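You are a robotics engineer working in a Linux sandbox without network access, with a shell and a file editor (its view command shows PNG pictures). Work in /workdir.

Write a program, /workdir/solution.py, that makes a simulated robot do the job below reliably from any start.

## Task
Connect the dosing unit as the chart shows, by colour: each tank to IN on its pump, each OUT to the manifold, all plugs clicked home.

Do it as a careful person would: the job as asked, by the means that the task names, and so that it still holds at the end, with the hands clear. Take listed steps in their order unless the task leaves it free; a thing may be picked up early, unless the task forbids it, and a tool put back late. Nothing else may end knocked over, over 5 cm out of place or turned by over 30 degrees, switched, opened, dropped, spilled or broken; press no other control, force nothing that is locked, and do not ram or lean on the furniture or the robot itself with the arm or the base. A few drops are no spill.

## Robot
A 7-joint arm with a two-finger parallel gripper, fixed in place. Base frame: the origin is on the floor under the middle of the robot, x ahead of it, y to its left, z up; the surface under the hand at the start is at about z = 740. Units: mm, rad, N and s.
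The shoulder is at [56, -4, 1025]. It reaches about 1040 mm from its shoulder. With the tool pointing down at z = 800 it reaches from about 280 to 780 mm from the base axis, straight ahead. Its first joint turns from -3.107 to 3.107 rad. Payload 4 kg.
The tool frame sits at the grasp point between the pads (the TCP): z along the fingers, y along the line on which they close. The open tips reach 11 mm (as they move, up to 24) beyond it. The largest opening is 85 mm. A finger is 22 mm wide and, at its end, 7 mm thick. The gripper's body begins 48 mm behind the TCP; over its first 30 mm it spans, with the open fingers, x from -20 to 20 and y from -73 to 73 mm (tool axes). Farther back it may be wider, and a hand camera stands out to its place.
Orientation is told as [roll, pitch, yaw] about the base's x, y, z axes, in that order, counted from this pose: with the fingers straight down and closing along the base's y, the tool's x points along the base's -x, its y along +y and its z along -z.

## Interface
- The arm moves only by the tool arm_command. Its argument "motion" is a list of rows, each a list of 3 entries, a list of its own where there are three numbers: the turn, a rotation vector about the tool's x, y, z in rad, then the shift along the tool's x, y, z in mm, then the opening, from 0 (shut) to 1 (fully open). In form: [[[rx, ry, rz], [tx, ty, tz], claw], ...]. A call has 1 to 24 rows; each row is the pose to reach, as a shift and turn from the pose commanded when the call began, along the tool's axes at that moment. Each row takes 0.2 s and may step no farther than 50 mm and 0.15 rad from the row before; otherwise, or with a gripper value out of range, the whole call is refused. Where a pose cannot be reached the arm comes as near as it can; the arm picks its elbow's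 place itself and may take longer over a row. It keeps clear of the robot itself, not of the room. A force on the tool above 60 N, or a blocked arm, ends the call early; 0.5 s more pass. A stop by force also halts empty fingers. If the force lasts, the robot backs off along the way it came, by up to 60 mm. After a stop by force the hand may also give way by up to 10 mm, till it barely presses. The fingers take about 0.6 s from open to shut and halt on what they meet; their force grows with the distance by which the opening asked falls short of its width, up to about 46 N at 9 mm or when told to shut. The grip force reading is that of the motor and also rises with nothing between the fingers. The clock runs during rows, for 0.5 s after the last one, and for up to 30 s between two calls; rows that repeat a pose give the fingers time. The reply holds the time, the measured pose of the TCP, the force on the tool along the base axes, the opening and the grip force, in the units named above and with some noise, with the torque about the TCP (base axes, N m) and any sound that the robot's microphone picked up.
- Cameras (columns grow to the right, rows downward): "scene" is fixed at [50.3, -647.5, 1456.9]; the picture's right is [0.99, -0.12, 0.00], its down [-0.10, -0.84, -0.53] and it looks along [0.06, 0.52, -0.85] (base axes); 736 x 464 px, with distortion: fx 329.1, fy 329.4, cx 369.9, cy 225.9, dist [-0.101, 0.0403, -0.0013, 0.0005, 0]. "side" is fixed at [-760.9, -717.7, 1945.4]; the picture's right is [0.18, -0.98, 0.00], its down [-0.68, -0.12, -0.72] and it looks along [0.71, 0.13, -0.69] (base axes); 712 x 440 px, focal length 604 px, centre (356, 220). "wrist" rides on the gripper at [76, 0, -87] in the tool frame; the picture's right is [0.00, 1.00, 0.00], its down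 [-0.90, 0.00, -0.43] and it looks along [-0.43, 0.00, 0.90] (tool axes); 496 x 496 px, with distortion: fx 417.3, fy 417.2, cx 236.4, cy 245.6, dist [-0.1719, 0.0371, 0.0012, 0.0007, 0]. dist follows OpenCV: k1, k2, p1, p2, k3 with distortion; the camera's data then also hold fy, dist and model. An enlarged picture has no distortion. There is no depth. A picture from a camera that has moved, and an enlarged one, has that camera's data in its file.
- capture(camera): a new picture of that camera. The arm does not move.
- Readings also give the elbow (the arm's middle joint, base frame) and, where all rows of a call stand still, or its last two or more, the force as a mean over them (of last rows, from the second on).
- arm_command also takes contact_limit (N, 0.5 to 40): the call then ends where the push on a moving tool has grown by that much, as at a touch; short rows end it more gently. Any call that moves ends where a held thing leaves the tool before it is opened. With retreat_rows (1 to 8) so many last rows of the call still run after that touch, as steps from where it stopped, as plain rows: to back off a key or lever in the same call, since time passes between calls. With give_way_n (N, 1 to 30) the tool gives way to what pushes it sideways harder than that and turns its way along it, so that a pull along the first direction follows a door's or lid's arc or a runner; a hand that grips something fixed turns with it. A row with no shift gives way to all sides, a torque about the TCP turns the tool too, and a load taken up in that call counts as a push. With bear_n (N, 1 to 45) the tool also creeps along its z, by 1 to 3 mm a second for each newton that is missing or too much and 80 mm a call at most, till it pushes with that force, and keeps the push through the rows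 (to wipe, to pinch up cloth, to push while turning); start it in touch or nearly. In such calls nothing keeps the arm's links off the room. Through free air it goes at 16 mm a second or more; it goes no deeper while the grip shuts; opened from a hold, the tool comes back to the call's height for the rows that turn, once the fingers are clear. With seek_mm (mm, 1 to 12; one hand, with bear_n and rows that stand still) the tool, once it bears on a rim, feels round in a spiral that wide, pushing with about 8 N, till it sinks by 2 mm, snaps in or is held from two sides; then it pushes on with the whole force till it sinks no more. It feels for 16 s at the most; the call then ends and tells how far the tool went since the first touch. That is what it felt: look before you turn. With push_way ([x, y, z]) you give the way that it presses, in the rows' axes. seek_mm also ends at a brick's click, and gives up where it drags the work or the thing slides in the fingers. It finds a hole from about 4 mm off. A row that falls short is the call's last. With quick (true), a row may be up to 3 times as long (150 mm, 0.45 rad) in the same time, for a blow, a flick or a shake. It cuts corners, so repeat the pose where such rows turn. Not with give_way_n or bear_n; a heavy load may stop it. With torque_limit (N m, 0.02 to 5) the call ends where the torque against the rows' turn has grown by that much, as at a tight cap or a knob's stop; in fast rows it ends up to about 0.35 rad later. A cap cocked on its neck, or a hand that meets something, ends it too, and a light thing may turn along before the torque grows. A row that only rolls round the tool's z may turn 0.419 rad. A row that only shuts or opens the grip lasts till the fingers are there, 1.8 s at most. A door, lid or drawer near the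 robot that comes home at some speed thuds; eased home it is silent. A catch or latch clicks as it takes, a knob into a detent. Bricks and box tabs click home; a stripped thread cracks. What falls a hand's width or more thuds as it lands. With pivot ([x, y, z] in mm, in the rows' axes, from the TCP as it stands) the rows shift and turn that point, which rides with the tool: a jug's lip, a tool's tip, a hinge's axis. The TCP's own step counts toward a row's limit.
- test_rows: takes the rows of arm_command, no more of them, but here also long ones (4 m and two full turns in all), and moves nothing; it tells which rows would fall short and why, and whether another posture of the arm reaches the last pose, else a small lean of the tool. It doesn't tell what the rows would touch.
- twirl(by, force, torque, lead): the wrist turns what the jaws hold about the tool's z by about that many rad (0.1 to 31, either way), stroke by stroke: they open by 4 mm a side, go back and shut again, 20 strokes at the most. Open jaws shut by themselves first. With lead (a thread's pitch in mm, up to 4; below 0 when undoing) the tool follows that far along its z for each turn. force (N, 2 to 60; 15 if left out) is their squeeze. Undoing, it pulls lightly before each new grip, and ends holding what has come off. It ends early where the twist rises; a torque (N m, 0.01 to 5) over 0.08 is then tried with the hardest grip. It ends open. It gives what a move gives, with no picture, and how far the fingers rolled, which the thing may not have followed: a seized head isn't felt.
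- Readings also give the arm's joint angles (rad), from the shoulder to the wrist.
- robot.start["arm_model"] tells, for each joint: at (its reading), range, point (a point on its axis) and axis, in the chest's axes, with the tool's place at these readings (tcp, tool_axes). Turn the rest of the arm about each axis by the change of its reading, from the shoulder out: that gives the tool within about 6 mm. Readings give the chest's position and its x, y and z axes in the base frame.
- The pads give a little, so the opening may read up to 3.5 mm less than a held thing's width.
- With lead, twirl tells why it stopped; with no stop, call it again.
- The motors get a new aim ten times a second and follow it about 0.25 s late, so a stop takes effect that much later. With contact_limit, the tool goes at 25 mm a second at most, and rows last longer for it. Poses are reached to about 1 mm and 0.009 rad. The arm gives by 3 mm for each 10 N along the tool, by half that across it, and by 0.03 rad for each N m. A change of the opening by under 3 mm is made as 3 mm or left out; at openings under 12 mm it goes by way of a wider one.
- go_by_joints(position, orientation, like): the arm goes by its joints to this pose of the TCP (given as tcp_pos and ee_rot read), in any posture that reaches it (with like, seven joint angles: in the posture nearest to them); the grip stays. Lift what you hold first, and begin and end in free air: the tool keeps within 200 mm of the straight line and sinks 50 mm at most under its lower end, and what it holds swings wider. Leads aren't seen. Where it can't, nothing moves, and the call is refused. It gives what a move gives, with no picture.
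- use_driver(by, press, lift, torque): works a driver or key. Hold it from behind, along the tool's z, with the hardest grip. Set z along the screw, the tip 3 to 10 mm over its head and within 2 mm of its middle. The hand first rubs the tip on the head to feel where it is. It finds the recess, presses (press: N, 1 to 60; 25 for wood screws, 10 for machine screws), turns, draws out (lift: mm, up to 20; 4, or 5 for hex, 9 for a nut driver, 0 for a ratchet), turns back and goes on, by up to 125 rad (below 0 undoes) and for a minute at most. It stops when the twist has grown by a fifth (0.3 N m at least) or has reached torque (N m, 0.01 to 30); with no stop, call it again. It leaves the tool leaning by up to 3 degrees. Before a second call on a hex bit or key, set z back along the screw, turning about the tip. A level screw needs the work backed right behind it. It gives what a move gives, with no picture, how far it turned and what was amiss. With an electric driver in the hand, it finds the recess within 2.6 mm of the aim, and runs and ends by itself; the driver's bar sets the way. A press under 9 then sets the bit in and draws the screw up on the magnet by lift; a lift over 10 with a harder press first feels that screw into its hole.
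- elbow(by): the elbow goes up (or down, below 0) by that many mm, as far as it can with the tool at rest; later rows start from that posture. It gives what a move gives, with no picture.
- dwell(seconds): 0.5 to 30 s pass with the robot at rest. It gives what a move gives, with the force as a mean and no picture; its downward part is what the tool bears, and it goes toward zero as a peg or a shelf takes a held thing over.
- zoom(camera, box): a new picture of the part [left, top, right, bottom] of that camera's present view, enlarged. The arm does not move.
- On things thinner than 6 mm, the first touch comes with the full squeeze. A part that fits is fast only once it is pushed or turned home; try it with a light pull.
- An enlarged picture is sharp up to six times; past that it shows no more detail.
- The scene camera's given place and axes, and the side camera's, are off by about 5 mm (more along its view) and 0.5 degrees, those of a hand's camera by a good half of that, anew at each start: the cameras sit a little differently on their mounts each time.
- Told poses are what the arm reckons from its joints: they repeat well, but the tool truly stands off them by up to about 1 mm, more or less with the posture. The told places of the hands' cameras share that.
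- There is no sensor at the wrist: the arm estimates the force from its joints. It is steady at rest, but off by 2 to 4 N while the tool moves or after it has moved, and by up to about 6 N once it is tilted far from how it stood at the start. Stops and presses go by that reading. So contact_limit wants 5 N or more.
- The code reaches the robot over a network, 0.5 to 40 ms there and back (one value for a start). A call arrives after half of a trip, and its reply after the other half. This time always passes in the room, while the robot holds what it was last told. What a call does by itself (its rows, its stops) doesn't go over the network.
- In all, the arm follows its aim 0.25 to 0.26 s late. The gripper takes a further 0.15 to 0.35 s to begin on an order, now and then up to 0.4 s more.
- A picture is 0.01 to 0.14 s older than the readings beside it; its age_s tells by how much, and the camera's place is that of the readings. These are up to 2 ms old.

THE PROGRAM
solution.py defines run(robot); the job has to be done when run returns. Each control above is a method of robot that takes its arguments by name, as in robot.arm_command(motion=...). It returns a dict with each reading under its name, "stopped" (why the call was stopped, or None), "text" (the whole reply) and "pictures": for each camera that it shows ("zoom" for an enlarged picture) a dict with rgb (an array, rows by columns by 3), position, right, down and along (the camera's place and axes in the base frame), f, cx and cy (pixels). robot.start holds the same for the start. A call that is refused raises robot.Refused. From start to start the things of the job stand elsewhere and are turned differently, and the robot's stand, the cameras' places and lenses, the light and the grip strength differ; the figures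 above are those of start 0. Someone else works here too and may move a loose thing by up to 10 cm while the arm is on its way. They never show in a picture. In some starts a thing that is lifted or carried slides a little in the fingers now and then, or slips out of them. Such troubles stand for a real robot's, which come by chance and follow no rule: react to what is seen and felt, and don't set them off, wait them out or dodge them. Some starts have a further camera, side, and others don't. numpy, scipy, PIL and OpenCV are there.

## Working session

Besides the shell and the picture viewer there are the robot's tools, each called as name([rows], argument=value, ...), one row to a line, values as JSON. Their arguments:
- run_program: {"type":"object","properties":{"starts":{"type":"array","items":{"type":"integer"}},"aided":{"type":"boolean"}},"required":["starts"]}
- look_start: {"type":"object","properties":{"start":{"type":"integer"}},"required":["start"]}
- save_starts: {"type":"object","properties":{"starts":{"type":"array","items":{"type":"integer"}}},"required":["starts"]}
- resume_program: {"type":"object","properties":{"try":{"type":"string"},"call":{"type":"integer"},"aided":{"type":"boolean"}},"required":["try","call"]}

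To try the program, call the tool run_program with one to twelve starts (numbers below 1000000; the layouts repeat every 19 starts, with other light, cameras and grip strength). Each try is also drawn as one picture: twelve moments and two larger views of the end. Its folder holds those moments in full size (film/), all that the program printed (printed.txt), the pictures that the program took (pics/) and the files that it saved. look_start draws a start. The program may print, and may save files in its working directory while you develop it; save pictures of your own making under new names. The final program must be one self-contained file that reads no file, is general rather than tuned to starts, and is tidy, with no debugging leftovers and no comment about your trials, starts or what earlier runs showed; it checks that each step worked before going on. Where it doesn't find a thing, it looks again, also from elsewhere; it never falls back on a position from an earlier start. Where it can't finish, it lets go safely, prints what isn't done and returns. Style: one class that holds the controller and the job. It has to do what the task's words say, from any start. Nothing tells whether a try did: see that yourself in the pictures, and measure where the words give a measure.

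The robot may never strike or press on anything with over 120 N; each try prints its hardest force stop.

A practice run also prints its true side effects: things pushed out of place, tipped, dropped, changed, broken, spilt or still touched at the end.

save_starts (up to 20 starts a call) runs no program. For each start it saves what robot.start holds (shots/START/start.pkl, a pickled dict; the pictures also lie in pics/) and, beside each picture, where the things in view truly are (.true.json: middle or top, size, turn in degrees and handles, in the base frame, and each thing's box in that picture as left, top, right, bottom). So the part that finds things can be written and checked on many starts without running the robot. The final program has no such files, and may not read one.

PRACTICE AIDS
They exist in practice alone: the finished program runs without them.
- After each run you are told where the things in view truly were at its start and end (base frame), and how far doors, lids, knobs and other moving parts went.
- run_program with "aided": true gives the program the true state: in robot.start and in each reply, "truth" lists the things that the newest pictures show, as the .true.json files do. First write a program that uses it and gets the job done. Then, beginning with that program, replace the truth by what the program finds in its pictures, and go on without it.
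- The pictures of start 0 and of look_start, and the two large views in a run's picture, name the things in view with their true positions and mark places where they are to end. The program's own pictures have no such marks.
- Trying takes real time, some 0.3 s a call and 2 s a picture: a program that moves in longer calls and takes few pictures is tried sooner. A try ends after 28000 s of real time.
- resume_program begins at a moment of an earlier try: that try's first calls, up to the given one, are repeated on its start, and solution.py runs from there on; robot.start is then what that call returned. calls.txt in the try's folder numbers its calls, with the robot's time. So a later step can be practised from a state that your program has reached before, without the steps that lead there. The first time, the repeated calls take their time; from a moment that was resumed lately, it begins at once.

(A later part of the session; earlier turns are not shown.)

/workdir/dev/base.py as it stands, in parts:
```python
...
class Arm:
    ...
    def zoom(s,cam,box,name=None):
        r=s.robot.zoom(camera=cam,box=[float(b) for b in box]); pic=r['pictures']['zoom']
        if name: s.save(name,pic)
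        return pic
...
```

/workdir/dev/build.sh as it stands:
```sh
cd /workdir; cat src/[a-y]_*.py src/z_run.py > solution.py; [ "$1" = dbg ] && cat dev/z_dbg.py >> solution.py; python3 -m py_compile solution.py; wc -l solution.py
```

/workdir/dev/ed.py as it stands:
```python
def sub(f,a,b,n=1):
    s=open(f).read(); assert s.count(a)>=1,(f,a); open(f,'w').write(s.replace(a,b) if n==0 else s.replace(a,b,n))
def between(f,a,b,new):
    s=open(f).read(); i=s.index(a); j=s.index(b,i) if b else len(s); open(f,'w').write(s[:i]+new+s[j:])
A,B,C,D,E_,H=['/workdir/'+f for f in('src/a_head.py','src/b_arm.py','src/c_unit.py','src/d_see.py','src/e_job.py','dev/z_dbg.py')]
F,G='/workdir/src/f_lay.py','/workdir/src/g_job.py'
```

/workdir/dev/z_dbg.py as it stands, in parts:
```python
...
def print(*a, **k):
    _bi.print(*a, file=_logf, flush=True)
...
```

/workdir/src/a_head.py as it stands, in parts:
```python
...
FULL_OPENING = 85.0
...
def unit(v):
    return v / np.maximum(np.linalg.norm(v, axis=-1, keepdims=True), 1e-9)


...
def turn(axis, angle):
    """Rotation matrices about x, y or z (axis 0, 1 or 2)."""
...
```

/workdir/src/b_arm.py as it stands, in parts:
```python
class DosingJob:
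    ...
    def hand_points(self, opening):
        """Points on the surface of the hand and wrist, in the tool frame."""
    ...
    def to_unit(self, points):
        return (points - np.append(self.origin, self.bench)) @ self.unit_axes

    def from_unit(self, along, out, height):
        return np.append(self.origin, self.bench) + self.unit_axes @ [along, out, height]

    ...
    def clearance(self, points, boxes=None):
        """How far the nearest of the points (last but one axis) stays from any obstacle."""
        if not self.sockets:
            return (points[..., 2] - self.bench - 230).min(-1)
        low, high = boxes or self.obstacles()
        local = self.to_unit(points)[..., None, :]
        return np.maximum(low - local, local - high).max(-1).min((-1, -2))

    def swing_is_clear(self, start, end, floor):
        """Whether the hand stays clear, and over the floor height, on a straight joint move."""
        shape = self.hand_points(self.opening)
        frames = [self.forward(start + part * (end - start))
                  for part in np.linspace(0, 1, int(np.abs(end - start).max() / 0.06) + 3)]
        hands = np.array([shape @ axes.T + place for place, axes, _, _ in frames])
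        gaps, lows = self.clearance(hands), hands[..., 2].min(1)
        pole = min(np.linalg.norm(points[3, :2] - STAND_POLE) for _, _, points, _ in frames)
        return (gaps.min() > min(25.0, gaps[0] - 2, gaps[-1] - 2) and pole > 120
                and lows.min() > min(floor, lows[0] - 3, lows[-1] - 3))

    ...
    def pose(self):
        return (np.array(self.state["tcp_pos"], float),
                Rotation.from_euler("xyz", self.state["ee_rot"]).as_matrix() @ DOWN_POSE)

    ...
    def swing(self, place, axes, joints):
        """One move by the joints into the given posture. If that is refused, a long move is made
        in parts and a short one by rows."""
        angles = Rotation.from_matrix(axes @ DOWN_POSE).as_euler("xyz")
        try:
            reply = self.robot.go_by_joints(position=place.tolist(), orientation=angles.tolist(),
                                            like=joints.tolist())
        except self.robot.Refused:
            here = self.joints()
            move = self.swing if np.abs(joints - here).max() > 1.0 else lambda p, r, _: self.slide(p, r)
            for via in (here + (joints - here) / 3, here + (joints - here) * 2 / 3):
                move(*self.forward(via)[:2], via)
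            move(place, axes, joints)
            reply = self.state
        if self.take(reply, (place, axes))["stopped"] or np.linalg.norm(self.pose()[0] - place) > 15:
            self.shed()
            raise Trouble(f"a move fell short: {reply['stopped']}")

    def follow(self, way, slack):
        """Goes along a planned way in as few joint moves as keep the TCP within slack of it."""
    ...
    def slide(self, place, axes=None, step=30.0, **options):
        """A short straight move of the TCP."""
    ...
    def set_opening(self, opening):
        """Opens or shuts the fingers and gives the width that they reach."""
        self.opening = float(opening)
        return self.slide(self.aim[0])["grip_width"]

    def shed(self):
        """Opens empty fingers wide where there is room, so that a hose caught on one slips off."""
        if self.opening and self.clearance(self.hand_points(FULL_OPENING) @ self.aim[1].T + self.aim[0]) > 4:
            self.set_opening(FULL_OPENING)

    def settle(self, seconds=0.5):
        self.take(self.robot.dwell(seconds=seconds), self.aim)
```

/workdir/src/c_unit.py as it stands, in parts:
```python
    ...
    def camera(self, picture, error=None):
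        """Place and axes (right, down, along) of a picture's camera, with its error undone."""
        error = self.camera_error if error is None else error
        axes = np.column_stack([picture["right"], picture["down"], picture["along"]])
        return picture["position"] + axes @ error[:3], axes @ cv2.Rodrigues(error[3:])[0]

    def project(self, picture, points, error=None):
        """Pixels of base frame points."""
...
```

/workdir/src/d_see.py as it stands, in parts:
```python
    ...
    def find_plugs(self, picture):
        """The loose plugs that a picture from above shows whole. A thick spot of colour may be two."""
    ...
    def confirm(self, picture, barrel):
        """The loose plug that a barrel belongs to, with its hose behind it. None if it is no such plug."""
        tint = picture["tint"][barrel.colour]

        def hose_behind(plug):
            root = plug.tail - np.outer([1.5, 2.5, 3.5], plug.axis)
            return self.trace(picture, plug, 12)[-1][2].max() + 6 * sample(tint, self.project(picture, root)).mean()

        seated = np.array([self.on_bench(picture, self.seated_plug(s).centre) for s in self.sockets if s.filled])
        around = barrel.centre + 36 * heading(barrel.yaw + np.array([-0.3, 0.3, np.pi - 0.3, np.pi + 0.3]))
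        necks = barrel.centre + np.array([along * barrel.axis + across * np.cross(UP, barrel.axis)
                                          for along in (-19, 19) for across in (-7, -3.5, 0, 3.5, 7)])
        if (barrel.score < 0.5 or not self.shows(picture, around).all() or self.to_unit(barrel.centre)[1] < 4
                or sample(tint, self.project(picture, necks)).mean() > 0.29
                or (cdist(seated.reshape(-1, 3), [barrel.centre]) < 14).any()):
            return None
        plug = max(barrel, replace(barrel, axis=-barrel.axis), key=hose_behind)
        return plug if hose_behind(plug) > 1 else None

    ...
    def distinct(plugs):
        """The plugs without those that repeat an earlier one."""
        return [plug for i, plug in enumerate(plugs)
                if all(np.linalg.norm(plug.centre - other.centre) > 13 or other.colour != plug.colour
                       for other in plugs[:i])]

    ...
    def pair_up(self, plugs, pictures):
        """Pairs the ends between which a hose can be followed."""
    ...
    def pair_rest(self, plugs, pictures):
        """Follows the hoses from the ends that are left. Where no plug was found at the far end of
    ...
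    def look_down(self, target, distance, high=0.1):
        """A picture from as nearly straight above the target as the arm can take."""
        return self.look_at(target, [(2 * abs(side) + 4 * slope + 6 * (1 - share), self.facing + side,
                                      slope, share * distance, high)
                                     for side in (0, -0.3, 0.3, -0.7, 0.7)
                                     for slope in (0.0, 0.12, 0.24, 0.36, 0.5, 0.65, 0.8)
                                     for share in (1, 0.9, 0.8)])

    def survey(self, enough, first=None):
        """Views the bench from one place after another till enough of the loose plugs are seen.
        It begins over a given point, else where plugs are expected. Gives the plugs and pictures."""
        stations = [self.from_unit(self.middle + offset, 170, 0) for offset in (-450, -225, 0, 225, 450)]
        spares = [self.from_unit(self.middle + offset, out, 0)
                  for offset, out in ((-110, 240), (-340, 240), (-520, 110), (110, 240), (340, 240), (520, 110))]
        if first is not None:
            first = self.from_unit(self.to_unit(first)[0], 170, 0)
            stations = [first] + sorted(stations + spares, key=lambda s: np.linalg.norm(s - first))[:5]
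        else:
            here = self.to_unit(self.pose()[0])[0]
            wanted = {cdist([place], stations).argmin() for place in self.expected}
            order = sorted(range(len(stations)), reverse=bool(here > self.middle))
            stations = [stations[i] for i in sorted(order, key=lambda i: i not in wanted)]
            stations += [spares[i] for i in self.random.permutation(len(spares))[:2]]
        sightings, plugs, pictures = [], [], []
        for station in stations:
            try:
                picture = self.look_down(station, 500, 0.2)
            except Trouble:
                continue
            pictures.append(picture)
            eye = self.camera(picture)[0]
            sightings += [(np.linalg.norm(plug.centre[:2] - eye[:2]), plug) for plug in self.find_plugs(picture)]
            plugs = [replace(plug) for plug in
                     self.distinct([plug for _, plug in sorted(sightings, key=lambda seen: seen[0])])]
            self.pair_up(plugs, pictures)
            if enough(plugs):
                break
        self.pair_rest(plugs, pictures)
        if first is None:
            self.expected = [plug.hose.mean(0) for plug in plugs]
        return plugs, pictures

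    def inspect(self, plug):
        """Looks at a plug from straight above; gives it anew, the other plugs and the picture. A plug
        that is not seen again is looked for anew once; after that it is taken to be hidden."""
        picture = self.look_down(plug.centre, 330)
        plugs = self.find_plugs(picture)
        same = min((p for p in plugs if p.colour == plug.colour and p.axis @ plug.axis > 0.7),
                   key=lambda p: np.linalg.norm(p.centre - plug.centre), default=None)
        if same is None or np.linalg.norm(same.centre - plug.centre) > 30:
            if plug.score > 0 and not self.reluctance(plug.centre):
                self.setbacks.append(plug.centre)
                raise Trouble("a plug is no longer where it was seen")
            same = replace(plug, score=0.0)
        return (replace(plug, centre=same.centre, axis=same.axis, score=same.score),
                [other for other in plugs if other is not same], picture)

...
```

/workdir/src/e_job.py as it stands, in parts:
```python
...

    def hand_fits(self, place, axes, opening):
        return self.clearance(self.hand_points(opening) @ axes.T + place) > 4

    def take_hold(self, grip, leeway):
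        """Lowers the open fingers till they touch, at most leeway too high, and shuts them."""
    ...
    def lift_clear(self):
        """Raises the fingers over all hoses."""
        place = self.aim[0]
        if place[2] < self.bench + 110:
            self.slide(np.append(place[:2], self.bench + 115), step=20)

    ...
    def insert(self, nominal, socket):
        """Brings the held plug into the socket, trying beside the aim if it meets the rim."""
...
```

View /workdir/dev/v.png

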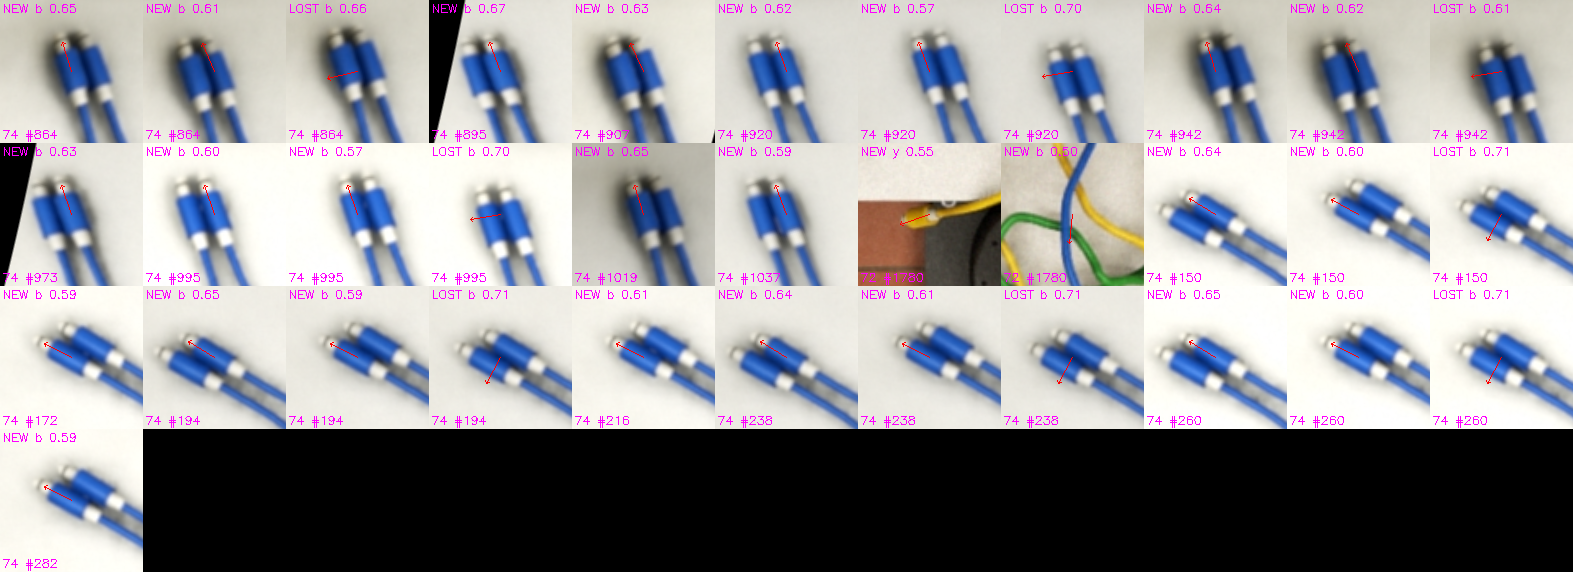

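```bash
cd /workdir && python3 - <<'P'
import sys; sys.path.insert(0,'/workdir/dev')
from ed import *
sub(D,"barrel.score < 0.5 or","barrel.score < 0.53 or")
between(D,"    def survey","    def inspect",'''    def survey(self, enough, first=None):
        """Views the bench from one place after another till enough of the loose plugs are seen. It
        begins over a given point, else where plugs are expected, and ends over the bends of hoses that
        could not be followed. Gives the plugs and pictures."""
        stations = [self.from_unit(self.middle + offset, 170, 0) for offset in (-450, -225, 0, 225, 450)]
        if first is not None:
            first = self.from_unit(self.to_unit(first)[0], 170, 0)
            stations = [first] + sorted(stations, key=lambda station: np.linalg.norm(station - first))[:3]
        else:
            here = self.to_unit(self.pose()[0])[0]
            wanted = {cdist([place], stations).argmin() for place in self.expected}
            order = sorted(range(len(stations)), reverse=bool(here > self.middle))
            stations = [stations[i] for i in sorted(order, key=lambda i: i not in wanted)]
        sightings, plugs, pictures = [], [], []
        for station in stations + [None, None]:
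            if station is None:
                bends = [plug.centre - 160 * plug.axis for plug in plugs if plug.mate is None]
                along = self.to_unit(self.random.choice(bends or stations))[0] + self.random.uniform(-60, 60)
                station = self.from_unit(along, self.random.uniform(200 if bends else 100, 260), 0)
            try:
                picture = self.look_down(station, 500, 0.2)
            except Trouble:
                continue
            pictures.append(picture)
            eye = self.camera(picture)[0]
            sightings += [(np.linalg.norm(plug.centre[:2] - eye[:2]), plug) for plug in self.find_plugs(picture)]
            plugs = [replace(plug) for plug in
                     self.distinct([plug for _, plug in sorted(sightings, key=lambda seen: seen[0])])]
            self.pair_up(plugs, pictures)
            plugs = [plug for plug in plugs if plug.mate is not None or not any(
                other.mate is not None and other.colour == plug.colour and cdist([plug.centre], other.hose).min() < 9
                for other in plugs)]
            if enough(plugs):
                break
        self.pair_rest(plugs, pictures)
        if first is None:
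            self.expected = [plug.hose.mean(0) for plug in plugs]
        return plugs, pictures

''')
P
python3 dev/t14.py 019_start76 56 019_start74 882 021_start74 282 2>&1 | tail -4
```

```text
  File "/workdir/dev/t14.py", line 7, in <module>
    k=dict((int(m[1]),int(m[2])) for m in re.finditer(r'#(\d+) survey (\d+)p',open(run+'/log.txt').read()))[n]
      ~~~~~~~~~~~~~~~~~~~~~~~~~~~~~~~~~~~~~~~~~~~~~~~~~~~~~~~~~~~~~~~~~~~~~~~~~~~~~~~~~~~~~~~~~~~~~~~~~~~~~^^^
KeyError: 282
```

View /workdir/dev/v.png

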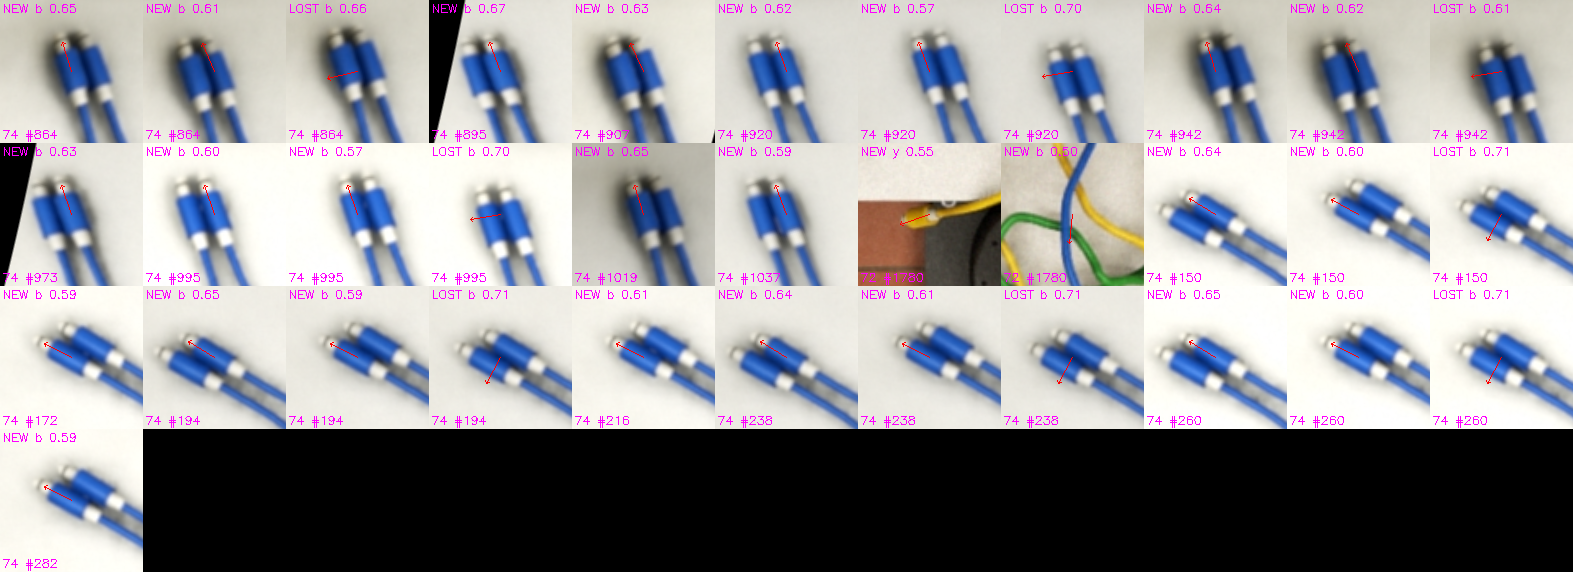

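```bash
cd /workdir && n=$(grep -o "#[0-9]* survey" runs/021_start74/log.txt | sed -n 5p | tr -dc 0-9); python3 dev/t14.py 019_start76 56 019_start74 882 021_start74 $n 2>&1 | tail -4; python3 -c "
import cv2; im=cv2.imread('/workdir/dev/v.png'); cv2.imwrite('/workdir/dev/v.png',cv2.resize(im,None,fx=.7,fy=.7,interpolation=cv2.INTER_AREA))"
```

```text
019_start76 56 b-37/623:0.00 b71/595:0.00 b86/179:0.97 b165/223:0.96 y170/117:0.90 g208/52:0.90 y271/190:0.94 g297/36:0.85 y421/120:0.95 y488/98:0.96 g580/113:0.82 b609/84:0.90 g625/121:0.91 b699/87:0.85
019_start74 882 y-193/153:0.85 y-140/121:0.85 b61/95:0.56 b76/93:0.60 g296/86:0.64 g378/52:0.68 y514/64:0.80 y593/112:0.84 b626/92:0.82 g733/112:0.69 b741/158:0.69 g885/109:0.69
021_start74 184 b-211/204:0.70 b-195/196:0.75 y151/57:0.84 y237/82:0.84 g295/86:0.71 g378/51:0.74 y417/135:0.82 y502/163:0.82
```

View /workdir/dev/v.png

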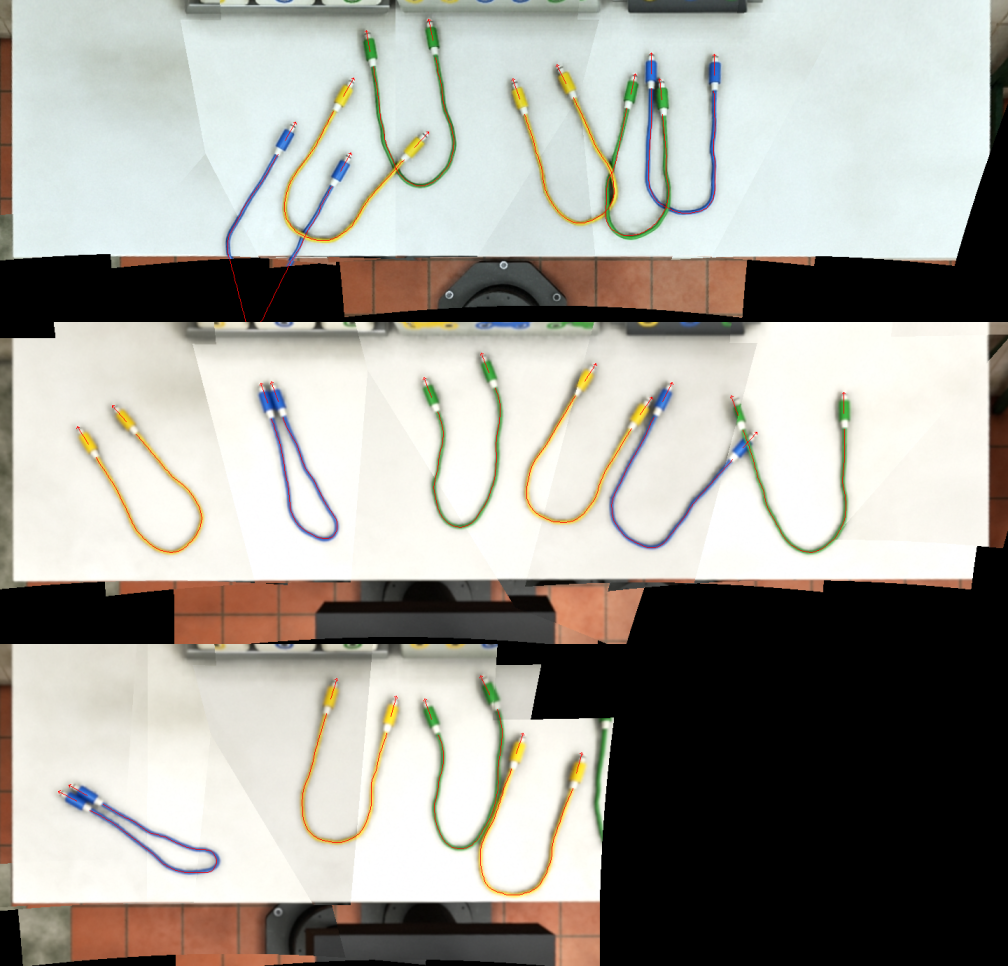

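```bash
cd /workdir
cat > dev/x7.py <<'P'
def snap(job, name):
    p = job.pose()[0]; cam = job.robot.capture(camera='scene')['pictures']['scene']
    px = job.project(cam, p, np.zeros(6)); h = 60
    job.robot.zoom(camera='scene', box=[int(px[0] - h), int(px[1] - h * .7), int(px[0] + h), int(px[1] + h * .7)])
    job.robot.capture(camera='wrist')
    print('#%d %s at %s F %s open %.0f' % (job.robot.n, name, job.to_unit(p), np.array(job.state['force']) @ job.unit_axes, job.state['grip_width']))
def run(robot):
    job = resumed(robot, 16); job.opening = float(min(job.state['grip_width'], 85))
    snap(job, 'start'); place, axes = job.aim
    top = np.append(place[:2], job.bench + 260) + 30 * job.unit_axes[:, 1]
    for twist in (1.0, -1.0, 0):
        r = job.slide(top, axes, step=20, contact_limit=8); print('rise', r['stopped']); snap(job, 'risen')
        if not r['stopped']: break
        job.slide(place, axes); job.shed(); snap(job, 'slack')
        job.slide(place, turn(2, twist) @ axes, contact_limit=12); snap(job, 'twisted'); axes = job.aim[1]
P
sh dev/xp.sh 019_start72 1247 dev/x7.py
```

```text
(no output)
```

resume_program(try="019_start72", call=1247, aided=true)

```text
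start 72: the program ran to its end; ended at 2841 s after 33 calls; force stops 0; side effects: none; picture: runs/022_start72/film.png
truly, at the start (base frame, mm): blue hose middle [409.0, 308.0, 744.0]; blue hose plug middle [508.0, 393.0, 748.0], turned -70.0 degrees; blue hose plug middle [539.0, 308.0, 748.0], turned -69.0 degrees; yellow hose middle [395.0, 164.0, 748.0]; yellow hose plug middle [506.0, 201.0, 748.0], turned 122.0 degrees; yellow hose plug middle [508.0, 161.0, 750.0], turned 74.0 degrees; green hose middle [375.0, 113.0, 744.0]; green hose plug middle [504.0, 138.0, 748.0], turned -98.0 degrees; green hose plug middle [488.0, 50.0, 748.0], turned -99.0 degrees; yellow hose middle [379.0, -108.0, 745.0]; yellow hose plug middle [479.0, -40.0, 748.0], turned -67.0 degrees; yellow hose plug middle [514.0, -123.0, 748.0], turned -67.0 degrees; green hose middle [294.0, -102.0, 744.0]; green hose plug middle [423.0, -87.0, 748.0], turned -104.0 degrees; green hose plug middle [402.0, -175.0, 748.0], turned -104.0 degrees; blue hose middle [421.0, -271.0, 744.0]
truly, at the end (base frame, mm): blue hose middle [400.0, 4.0, 744.0]; blue hose plug middle [519.0, -70.0, 748.0], turned -142.0 degrees; blue hose plug middle [406.0, -131.0, 748.0], turned -155.0 degrees; yellow hose middle [481.0, 181.0, 761.0]; yellow hose plug middle [598.0, 118.0, 785.0], turned 90.0 degrees; yellow hose plug middle [581.0, 171.0, 749.0], turned 46.0 degrees; green hose middle [499.0, 73.0, 766.0]; green hose plug middle [598.0, 215.0, 785.0], turned -89.0 degrees; green hose plug middle [598.0, -70.0, 785.0], turned -91.0 degrees; yellow hose middle [450.0, 77.0, 758.0]; yellow hose plug middle [598.0, 71.0, 785.0], turned -91.0 degrees; yellow hose plug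 middle [455.0, -74.0, 748.0], turned -149.0 degrees; green hose middle [409.0, -400.0, 745.0]; green hose plug middle [529.0, -417.0, 749.0], turned 98.0 degrees; green hose plug middle [531.0, -390.0, 749.0], turned 79.0 degrees; blue hose middle [498.0, 178.0, 777.0]
```

```bash
cd /workdir; cat runs/022_start72/log.txt; ls runs/022_start72/pics | tail -24 | tr '\n' ' '; python3 - <<'P'
import glob,cv2,numpy as np,os
fs=sorted(glob.glob('/workdir/runs/022_start72/pics/*.png'),key=lambda f:int(os.path.basename(f).split('_')[0]))
z=[f for f in fs if 'zoom' in f][-6:]; w=[f for f in fs if 'wrist' in f][-6:]
a=[cv2.resize(cv2.imread(f),(330,231)) for f in z]; b=[cv2.resize(cv2.imread(f),(330,330)) for f in w]
cv2.imwrite('/workdir/dev/v.png',np.vstack([np.hstack(a[:5]),np.hstack(b[:5])]))
P
```

```text
#1250 start at [153.5 137.4 108.5] F [ 18.7 -38.9 -22.9] open 82
rise stopped in row 1: the force on the tool changed by as much as was asked; the commanded pose now lies on the row's line, as far along as the tool got
#1254 risen at [162.6 131.3 111. ] F [  9.7 -11.5  -8.3] open 84
#1259 slack at [167.1 130.4 102.8] F [ 4.3 -2.9 -1.5] open 85
#1263 twisted at [165.4 129.9 105.4] F [ 4.9 -4.  -4.7] open 85
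rise stopped in row 1: the force on the tool changed by as much as was asked; the commanded pose now lies on the row's line, as far along as the tool got
#1267 risen at [168.7 128.5 110.5] F [ 5.2 -4.7 -3.8] open 85
#1272 slack at [159.5 132.4 107.6] F [  9.3 -13.1  -6.8] open 84
#1276 twisted at [144.6 144.  112.4] F [ 2.2  0.5 -0.7] open 85
rise None
#1280 risen at [153.6 167.7 259.6] F [ 0.5  0.2 -1.5] open 85
1335_scene.json 1335_scene.png 1336_zoom.json 1336_zoom.png 1337_wrist.json 1337_wrist.png 1340_scene.json 1340_scene.png 1341_zoom.json 1341_zoom.png 1342_wrist.json 1342_wrist.png 1344_scene.json 1344_scene.png 1345_zoom.json 1345_zoom.png 1346_wrist.json 1346_wrist.png 1348_scene.json 1348_scene.png 1349_zoom.json 1349_zoom.png 1350_wrist.json 1350_wrist.png 
```

View /workdir/dev/v.png

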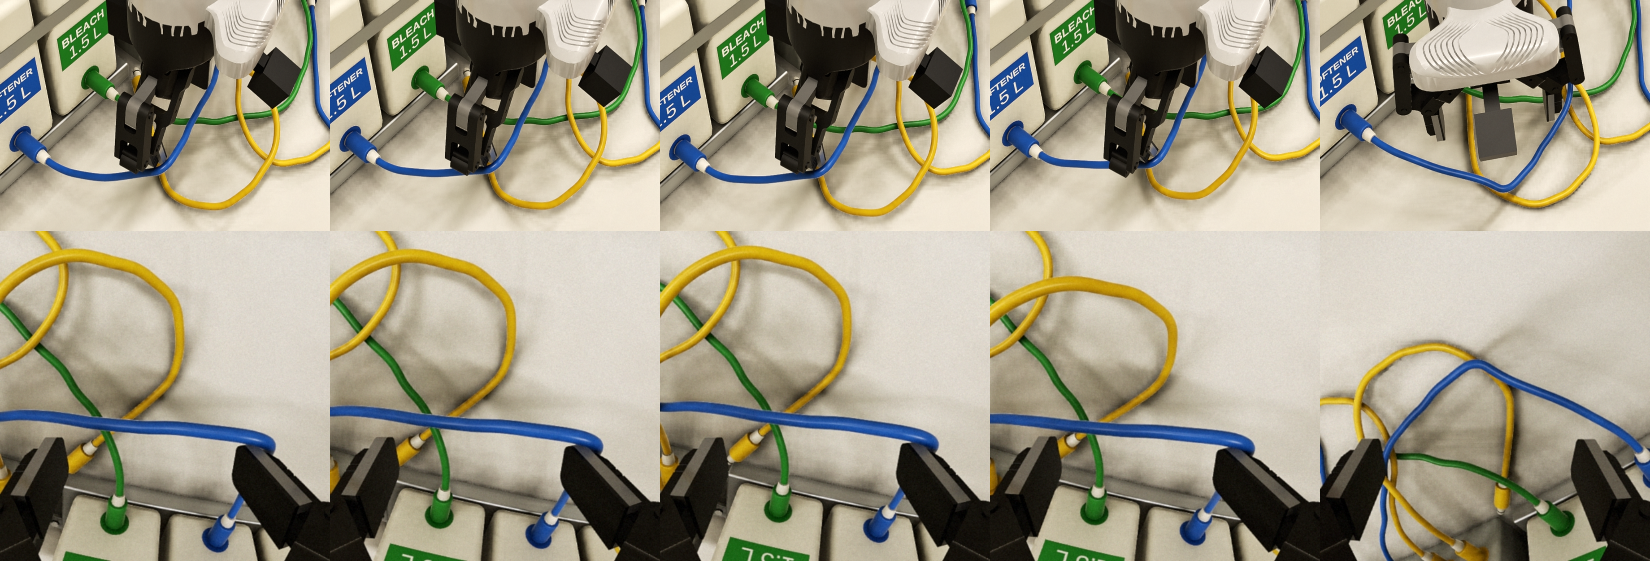

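```bash
cd /workdir && python3 - <<'P'
import sys; sys.path.insert(0,'/workdir/dev')
from ed import *
between(B,"    def shed(self):","    def settle",'''    def shed(self):
        """Lets a hose slip off that may be caught on the empty fingers: as far as there is room, the hand
        gives way to its pull and opens wide."""
        if not self.opening:
            return
        for _ in range(3):
            pull = np.array(self.state["force"])
            slack = self.aim[0] + 25 * unit(pull)
            slack[2] = max(slack[2], min(self.aim[0][2], self.bench + 85))
            if np.linalg.norm(pull) > 8 and self.hand_fits(slack, self.aim[1], self.opening):
                self.slide(slack, step=10)
        if self.hand_fits(*self.aim, FULL_OPENING):
            self.set_opening(FULL_OPENING)

''')
sub(E_,'''    def hand_fits(self, place, axes, opening):
        return self.clearance(self.hand_points(opening) @ axes.T + place) > 4

''','')
sub(B,"    def swing_is_clear",'''    def hand_fits(self, place, axes, opening):
        return self.clearance(self.hand_points(opening) @ axes.T + place) > 4

    def swing_is_clear''')
sub(E_,"        self.shed()\n        self.lift_clear()\n","        self.shed()\n        self.lift_clear()\n        self.shed()\n")
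P
sh dev/build.sh dbg
```

```text
1926 solution.py
```

run_program(starts=[78,79,80,81,82,83,84,85])

```text
start 78: the program ran to its end; ended at 1964 s after 1014 calls; force stops 0; side effects: none; picture: runs/023_start78/film.png
truly, at the start (base frame, mm): blue hose middle [16.0, 446.0, 743.0]; blue hose plug middle [96.0, 549.0, 748.0], turned -58.0 degrees; blue hose plug middle [143.0, 472.0, 748.0], turned -58.0 degrees; yellow hose middle [200.0, 354.0, 744.0]; yellow hose plug middle [254.0, 472.0, 748.0], turned -45.0 degrees; yellow hose plug middle [318.0, 408.0, 748.0], turned -45.0 degrees; green hose middle [199.0, 442.0, 746.0]; green hose plug middle [273.0, 553.0, 748.0], turned -58.0 degrees; green hose plug middle [321.0, 476.0, 748.0], turned -58.0 degrees; yellow hose middle [331.0, 317.0, 744.0]; yellow hose plug middle [435.0, 395.0, 748.0], turned -74.0 degrees; yellow hose plug middle [461.0, 308.0, 748.0], turned -74.0 degrees; green hose middle [432.0, 204.0, 746.0]; green hose plug middle [528.0, 301.0, 748.0], turned -63.0 degrees; green hose plug middle [565.0, 192.0, 749.0], turned -75.0 degrees; blue hose middle [525.0, 161.0, 744.0]
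truly, at the end (base frame, mm): blue hose middle [288.0, 507.0, 779.0]; blue hose plug middle [441.0, 475.0, 785.0], turned 134.0 degrees; blue hose plug middle [243.0, 673.0, 785.0], turned -43.0 degrees; yellow hose middle [206.0, 566.0, 781.0]; yellow hose plug middle [179.0, 737.0, 785.0], turned -45.0 degrees; yellow hose plug middle [375.0, 541.0, 785.0], turned -46.0 degrees; green hose middle [332.0, 453.0, 773.0]; green hose plug middle [305.0, 609.0, 785.0], turned -45.0 degrees; green hose plug middle [507.0, 409.0, 785.0], turned -47.0 degrees; yellow hose middle [437.0, 338.0, 770.0]; yellow hose plug middle [409.0, 508.0, 785.0], turned -43.0 degrees; yellow hose plug middle [606.0, 310.0, 785.0], turned -46.0 degrees; green hose middle [532.0, 223.0, 767.0]; green hose plug middle [541.0, 374.0, 785.0], turned -44.0 degrees; green hose plug middle [684.0, 232.0, 785.0], turned -45.0 degrees; blue hose middle [483.0, 280.0, 768.0]
END t1964 cpu 192 filled 12 home 12

start 79: the program ran to its end; ended at 2825 s after 1398 calls; force stops 0; side effects: none; picture: runs/023_start79/film.png
truly, at the start (base frame, mm): blue hose middle [282.0, 283.0, 743.0]; blue hose plug middle [399.0, 340.0, 748.0], turned -84.0 degrees; blue hose plug middle [408.0, 251.0, 748.0], turned -84.0 degrees; yellow hose middle [388.0, 166.0, 744.0]; yellow hose plug middle [508.0, 216.0, 748.0], turned -88.0 degrees; yellow hose plug middle [512.0, 126.0, 748.0], turned -88.0 degrees; green hose middle [361.0, 125.0, 746.0]; green hose plug middle [484.0, 162.0, 748.0], turned -93.0 degrees; green hose plug middle [482.0, 79.0, 748.0], turned -91.0 degrees; yellow hose middle [419.0, 29.0, 744.0]; yellow hose plug middle [556.0, 26.0, 748.0], turned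 -122.0 degrees; yellow hose plug middle [509.0, -50.0, 748.0], turned -122.0 degrees; green hose middle [376.0, -187.0, 744.0]; green hose plug middle [475.0, -103.0, 748.0], turned -70.0 degrees; green hose plug middle [506.0, -187.0, 748.0], turned -70.0 degrees; blue hose middle [390.0, -313.0, 744.0]
truly, at the end (base frame, mm): blue hose middle [499.0, 217.0, 769.0]; blue hose plug middle [598.0, 74.0, 785.0], turned 88.0 degrees; blue hose plug middle [598.0, 355.0, 784.0], turned 90.0 degrees; yellow hose middle [504.0, 231.0, 775.0]; yellow hose plug middle [543.0, 333.0, 785.0], turned -170.0 degrees; yellow hose plug middle [598.0, 167.0, 785.0], turned -90.0 degrees; green hose middle [403.0, -339.0, 744.0]; green hose plug middle [531.0, -337.0, 748.0], turned -110.0 degrees; green hose plug middle [512.0, -399.0, 748.0], turned -97.0 degrees; yellow hose middle [500.0, -26.0, 766.0]; yellow hose plug middle [598.0, 120.0, 785.0], turned -89.0 degrees; yellow hose plug middle [598.0, -160.0, 785.0], turned -91.0 degrees; green hose middle [500.0, 122.0, 763.0]; green hose plug middle [598.0, 264.0, 785.0], turned -89.0 degrees; green hose plug middle [598.0, -20.0, 785.0], turned -92.0 degrees; blue hose middle [490.0, -95.0, 767.0]
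END t2825 cpu 177 filled 9 home 9

start 80: the program ran to its end; ended at 2118 s after 1029 calls; force stops 0; side effects: none; picture: runs/023_start80/film.png
truly, at the start (base frame, mm): blue hose middle [93.0, 304.0, 739.0]; blue hose plug middle [141.0, 426.0, 748.0], turned -40.0 degrees; blue hose plug middle [197.0, 372.0, 749.0], turned -36.0 degrees; yellow hose middle [184.0, 380.0, 744.0]; yellow hose plug middle [253.0, 490.0, 748.0], turned -52.0 degrees; yellow hose plug middle [309.0, 419.0, 748.0], turned -53.0 degrees; green hose middle [283.0, 317.0, 744.0]; green hose plug middle [377.0, 393.0, 748.0], turned -73.0 degrees; green hose plug middle [412.0, 337.0, 748.0], turned -64.0 degrees; yellow hose middle [424.0, 146.0, 744.0]; yellow hose plug middle [444.0, 274.0, 748.0], turned -29.0 degrees; yellow hose plug middle [523.0, 230.0, 748.0], turned -29.0 degrees; green hose middle [543.0, 48.0, 744.0]; green hose plug middle [553.0, 178.0, 748.0], turned -24.0 degrees; green hose plug middle [635.0, 140.0, 748.0], turned -24.0 degrees; blue hose middle [634.0, -36.0, 744.0]
truly, at the end (base frame, mm): blue hose middle [557.0, 208.0, 769.0]; blue hose plug middle [716.0, 200.0, 785.0], turned 135.0 degrees; blue hose plug middle [546.0, 371.0, 785.0], turned 136.0 degrees; yellow hose middle [276.0, 497.0, 770.0]; yellow hose plug middle [250.0, 667.0, 785.0], turned -45.0 degrees; yellow hose plug middle [446.0, 471.0, 785.0], turned -46.0 degrees; green hose middle [408.0, 369.0, 763.0]; green hose plug middle [377.0, 539.0, 785.0], turned -44.0 degrees; green hose plug middle [578.0, 337.0, 785.0], turned -47.0 degrees; yellow hose middle [508.0, 268.0, 767.0]; yellow hose plug middle [479.0, 437.0, 785.0], turned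 -44.0 degrees; yellow hose plug middle [677.0, 239.0, 785.0], turned -46.0 degrees; green hose middle [603.0, 153.0, 766.0]; green hose plug middle [612.0, 304.0, 785.0], turned -45.0 degrees; green hose plug middle [755.0, 161.0, 785.0], turned -45.0 degrees; blue hose middle [342.0, 433.0, 769.0]
END t2118 cpu 203 filled 12 home 12

start 81: the program ran to its end; ended at 1757 s after 895 calls; force stops 0; side effects: none; picture: runs/023_start81/film.png
truly, at the start (base frame, mm): blue hose middle [9.0, 618.0, 744.0]; blue hose plug middle [97.0, 714.0, 748.0], turned -63.0 degrees; blue hose plug middle [138.0, 634.0, 748.0], turned -63.0 degrees; yellow hose middle [127.0, 491.0, 744.0]; yellow hose plug middle [188.0, 606.0, 748.0], turned -49.0 degrees; yellow hose plug middle [248.0, 538.0, 748.0], turned -49.0 degrees; green hose middle [237.0, 420.0, 746.0]; green hose plug middle [315.0, 528.0, 748.0], turned -54.0 degrees; green hose plug middle [362.0, 449.0, 748.0], turned -56.0 degrees; yellow hose middle [292.0, 386.0, 744.0]; yellow hose plug middle [349.0, 508.0, 748.0], turned -43.0 degrees; yellow hose plug middle [405.0, 440.0, 748.0], turned -42.0 degrees; green hose middle [406.0, 274.0, 744.0]; green hose plug middle [498.0, 366.0, 748.0], turned -65.0 degrees; green hose plug middle [536.0, 284.0, 748.0], turned -65.0 degrees; blue hose middle [538.0, 100.0, 744.0]
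truly, at the end (base frame, mm): blue hose middle [449.0, 315.0, 766.0]; blue hose plug middle [439.0, 476.0, 785.0], turned -43.0 degrees; blue hose plug middle [610.0, 306.0, 785.0], turned -45.0 degrees; yellow hose middle [170.0, 604.0, 770.0]; yellow hose plug middle [144.0, 773.0, 785.0], turned -45.0 degrees; yellow hose plug middle [340.0, 577.0, 785.0], turned -46.0 degrees; green hose middle [302.0, 476.0, 763.0]; green hose plug middle [271.0, 645.0, 785.0], turned -45.0 degrees; green hose plug middle [472.0, 444.0, 785.0], turned -47.0 degrees; yellow hose middle [400.0, 374.0, 766.0]; yellow hose plug middle [373.0, 543.0, 785.0], turned -44.0 degrees; yellow hose plug middle [570.0, 345.0, 785.0], turned -47.0 degrees; green hose middle [497.0, 259.0, 766.0]; green hose plug middle [506.0, 410.0, 785.0], turned -45.0 degrees; green hose plug middle [649.0, 267.0, 785.0], turned -45.0 degrees; blue hose middle [236.0, 539.0, 769.0]
END t1757 cpu 127 filled 12 home 12

start 82: the program ran to its end; ended at 1436 s after 676 calls; force stops 0; side effects: none; picture: runs/023_start82/film.png
truly, at the start (base frame, mm): blue hose middle [120.0, 406.0, 745.0]; blue hose plug middle [171.0, 524.0, 748.0], turned -43.0 degrees; blue hose plug middle [229.0, 473.0, 749.0], turned -38.0 degrees; yellow hose middle [207.0, 477.0, 744.0]; yellow hose plug middle [240.0, 602.0, 748.0], turned -35.0 degrees; yellow hose plug middle [314.0, 551.0, 748.0], turned -35.0 degrees; green hose middle [338.0, 202.0, 746.0]; green hose plug middle [373.0, 324.0, 748.0], turned -33.0 degrees; green hose plug middle [421.0, 294.0, 748.0], turned -23.0 degrees; yellow hose middle [397.0, 224.0, 744.0]; yellow hose plug middle [452.0, 348.0, 748.0], turned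 -44.0 degrees; yellow hose plug middle [521.0, 266.0, 748.0], turned -48.0 degrees; green hose middle [493.0, 100.0, 744.0]; green hose plug middle [546.0, 219.0, 748.0], turned -44.0 degrees; green hose plug middle [610.0, 156.0, 748.0], turned -44.0 degrees; blue hose middle [532.0, -64.0, 743.0]
truly, at the end (base frame, mm): blue hose middle [528.0, 95.0, 744.0]; blue hose plug middle [638.0, 139.0, 748.0], turned -91.0 degrees; blue hose plug middle [660.0, 70.0, 748.0], turned -83.0 degrees; yellow hose middle [25.0, 587.0, 744.0]; yellow hose plug middle [6.0, 723.0, 748.0], turned -14.0 degrees; yellow hose plug middle [121.0, 681.0, 748.0], turned -21.0 degrees; green hose middle [372.0, 404.0, 768.0]; green hose plug middle [342.0, 574.0, 785.0], turned -44.0 degrees; green hose plug middle [543.0, 373.0, 785.0], turned -47.0 degrees; yellow hose middle [469.0, 305.0, 771.0]; yellow hose plug middle [444.0, 472.0, 785.0], turned -43.0 degrees; yellow hose plug middle [641.0, 275.0, 785.0], turned -47.0 degrees; green hose middle [629.0, -26.0, 744.0]; green hose plug middle [744.0, 38.0, 748.0], turned -85.0 degrees; green hose plug middle [756.0, -62.0, 748.0], turned -82.0 degrees; blue hose middle [373.0, 396.0, 769.0]
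END t1436 cpu 158 filled 5 home 5

start 83: the program ran to its end; ended at 1452 s after 821 calls; force stops 0; side effects: none; picture: runs/023_start83/film.png
truly, at the start (base frame, mm): blue hose middle [59.0, 498.0, 746.0]; blue hose plug middle [74.0, 627.0, 748.0], turned -25.0 degrees; blue hose plug middle [130.0, 597.0, 749.0], turned -16.0 degrees; yellow hose middle [65.0, 532.0, 748.0]; yellow hose plug middle [142.0, 640.0, 749.0], turned -54.0 degrees; yellow hose plug middle [190.0, 559.0, 748.0], turned -57.0 degrees; green hose middle [241.0, 329.0, 744.0]; green hose plug middle [288.0, 450.0, 748.0], turned -41.0 degrees; green hose plug middle [356.0, 390.0, 748.0], turned -40.0 degrees; yellow hose middle [323.0, 315.0, 746.0]; yellow hose plug middle [348.0, 441.0, 748.0], turned -31.0 degrees; yellow hose plug middle [424.0, 398.0, 748.0], turned -31.0 degrees; green hose middle [375.0, 174.0, 744.0]; green hose plug middle [391.0, 303.0, 748.0], turned -27.0 degrees; green hose plug middle [471.0, 262.0, 748.0], turned -27.0 degrees; blue hose middle [557.0, 112.0, 744.0]
truly, at the end (base frame, mm): blue hose middle [201.0, 573.0, 769.0]; blue hose plug middle [172.0, 744.0, 785.0], turned -43.0 degrees; blue hose plug middle [370.0, 546.0, 785.0], turned -46.0 degrees; yellow hose middle [135.0, 639.0, 770.0]; yellow hose plug middle [108.0, 808.0, 785.0], turned -45.0 degrees; yellow hose plug middle [304.0, 612.0, 785.0], turned -46.0 degrees; green hose middle [462.0, 294.0, 766.0]; green hose plug middle [471.0, 446.0, 785.0], turned -44.0 degrees; green hose plug middle [614.0, 303.0, 785.0], turned -45.0 degrees; yellow hose middle [366.0, 410.0, 766.0]; yellow hose plug middle [338.0, 578.0, 785.0], turned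 -44.0 degrees; yellow hose plug middle [536.0, 381.0, 785.0], turned -46.0 degrees; green hose middle [267.0, 511.0, 763.0]; green hose plug middle [236.0, 681.0, 785.0], turned -44.0 degrees; green hose plug middle [437.0, 479.0, 785.0], turned -46.0 degrees; blue hose middle [413.0, 352.0, 766.0]
END t1452 cpu 111 filled 12 home 12

start 84: the program ran to its end; ended at 2583 s after 1343 calls; force stops 0; side effects: none; picture: runs/023_start84/film.png
truly, at the start (base frame, mm): blue hose middle [340.0, 344.0, 744.0]; blue hose plug middle [468.0, 322.0, 748.0], turned -120.0 degrees; blue hose plug middle [423.0, 244.0, 748.0], turned -120.0 degrees; yellow hose middle [385.0, 28.0, 744.0]; yellow hose plug middle [518.0, 55.0, 748.0], turned -97.0 degrees; yellow hose plug middle [493.0, -33.0, 748.0], turned -96.0 degrees; green hose middle [368.0, 62.0, 746.0]; green hose plug middle [492.0, 100.0, 748.0], turned -93.0 degrees; green hose plug middle [489.0, 13.0, 748.0], turned -93.0 degrees; yellow hose middle [313.0, -203.0, 745.0]; yellow hose plug middle [401.0, -109.0, 748.0], turned -63.0 degrees; yellow hose plug middle [438.0, -181.0, 749.0], turned -59.0 degrees; green hose middle [324.0, -245.0, 746.0]; green hose plug middle [458.0, -255.0, 748.0], turned -116.0 degrees; green hose plug middle [401.0, -358.0, 748.0], turned -126.0 degrees; blue hose middle [319.0, -519.0, 744.0]
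truly, at the end (base frame, mm): blue hose middle [448.0, 64.0, 768.0]; blue hose plug middle [548.0, 205.0, 785.0], turned -88.0 degrees; blue hose plug middle [548.0, -76.0, 785.0], turned -92.0 degrees; yellow hose middle [446.0, 158.0, 769.0]; yellow hose plug middle [548.0, 295.0, 785.0], turned -90.0 degrees; yellow hose plug middle [547.0, 18.0, 785.0], turned -92.0 degrees; green hose middle [435.0, -319.0, 765.0]; green hose plug middle [548.0, -218.0, 785.0], turned -89.0 degrees; green hose plug middle [548.0, -420.0, 785.0], turned -90.0 degrees; yellow hose middle [448.0, -168.0, 765.0]; yellow hose plug middle [548.0, -30.0, 785.0], turned -89.0 degrees; yellow hose plug middle [548.0, -309.0, 785.0], turned -92.0 degrees; green hose middle [450.0, -27.0, 763.0]; green hose plug middle [548.0, 115.0, 785.0], turned -89.0 degrees; green hose plug middle [548.0, -170.0, 785.0], turned -91.0 degrees; blue hose middle [440.0, -243.0, 765.0]
END t2583 cpu 191 filled 12 home 12

start 85: the program ran to its end; ended at 2128 s after 1038 calls; force stops 0; side effects: none; picture: runs/023_start85/film.png
truly, at the start (base frame, mm): blue hose middle [254.0, 406.0, 744.0]; blue hose plug middle [382.0, 385.0, 748.0], turned -120.0 degrees; blue hose plug middle [337.0, 307.0, 748.0], turned -120.0 degrees; yellow hose middle [381.0, 201.0, 744.0]; yellow hose plug middle [470.0, 296.0, 748.0], turned -63.0 degrees; yellow hose plug middle [510.0, 216.0, 748.0], turned -63.0 degrees; green hose middle [302.0, 60.0, 746.0]; green hose plug middle [422.0, 115.0, 748.0], turned -84.0 degrees; green hose plug middle [426.0, 24.0, 748.0], turned -86.0 degrees; yellow hose middle [359.0, -11.0, 744.0]; yellow hose plug middle [436.0, 100.0, 748.0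], turned -57.0 degrees; yellow hose plug middle [499.0, -19.0, 748.0], turned -74.0 degrees; green hose middle [372.0, -141.0, 744.0]; green hose plug middle [501.0, -152.0, 748.0], turned -115.0 degrees; green hose plug middle [463.0, -234.0, 748.0], turned -115.0 degrees; blue hose middle [306.0, -389.0, 744.0]
truly, at the end (base frame, mm): blue hose middle [440.0, -144.0, 765.0]; blue hose plug middle [547.0, -24.0, 785.0], turned -88.0 degrees; blue hose plug middle [548.0, -264.0, 785.0], turned -91.0 degrees; yellow hose middle [447.0, 256.0, 770.0]; yellow hose plug middle [547.0, 395.0, 785.0], turned -90.0 degrees; yellow hose plug middle [548.0, 118.0, 785.0], turned -90.0 degrees; green hose middle [449.0, 72.0, 763.0]; green hose plug middle [547.0, 215.0, 785.0], turned -88.0 degrees; green hose plug middle [548.0, -70.0, 785.0], turned -92.0 degrees; yellow hose middle [448.0, -68.0, 766.0]; yellow hose plug middle [548.0, 70.0, 785.0], turned -89.0 degrees; yellow hose plug middle [547.0, -209.0, 785.0], turned -92.0 degrees; green hose middle [435.0, -218.0, 765.0]; green hose plug middle [548.0, -117.0, 785.0], turned -90.0 degrees; green hose plug middle [548.0, -320.0, 785.0], turned -90.0 degrees; blue hose middle [448.0, 164.0, 769.0]
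END t2128 cpu 181 filled 12 home 12
```

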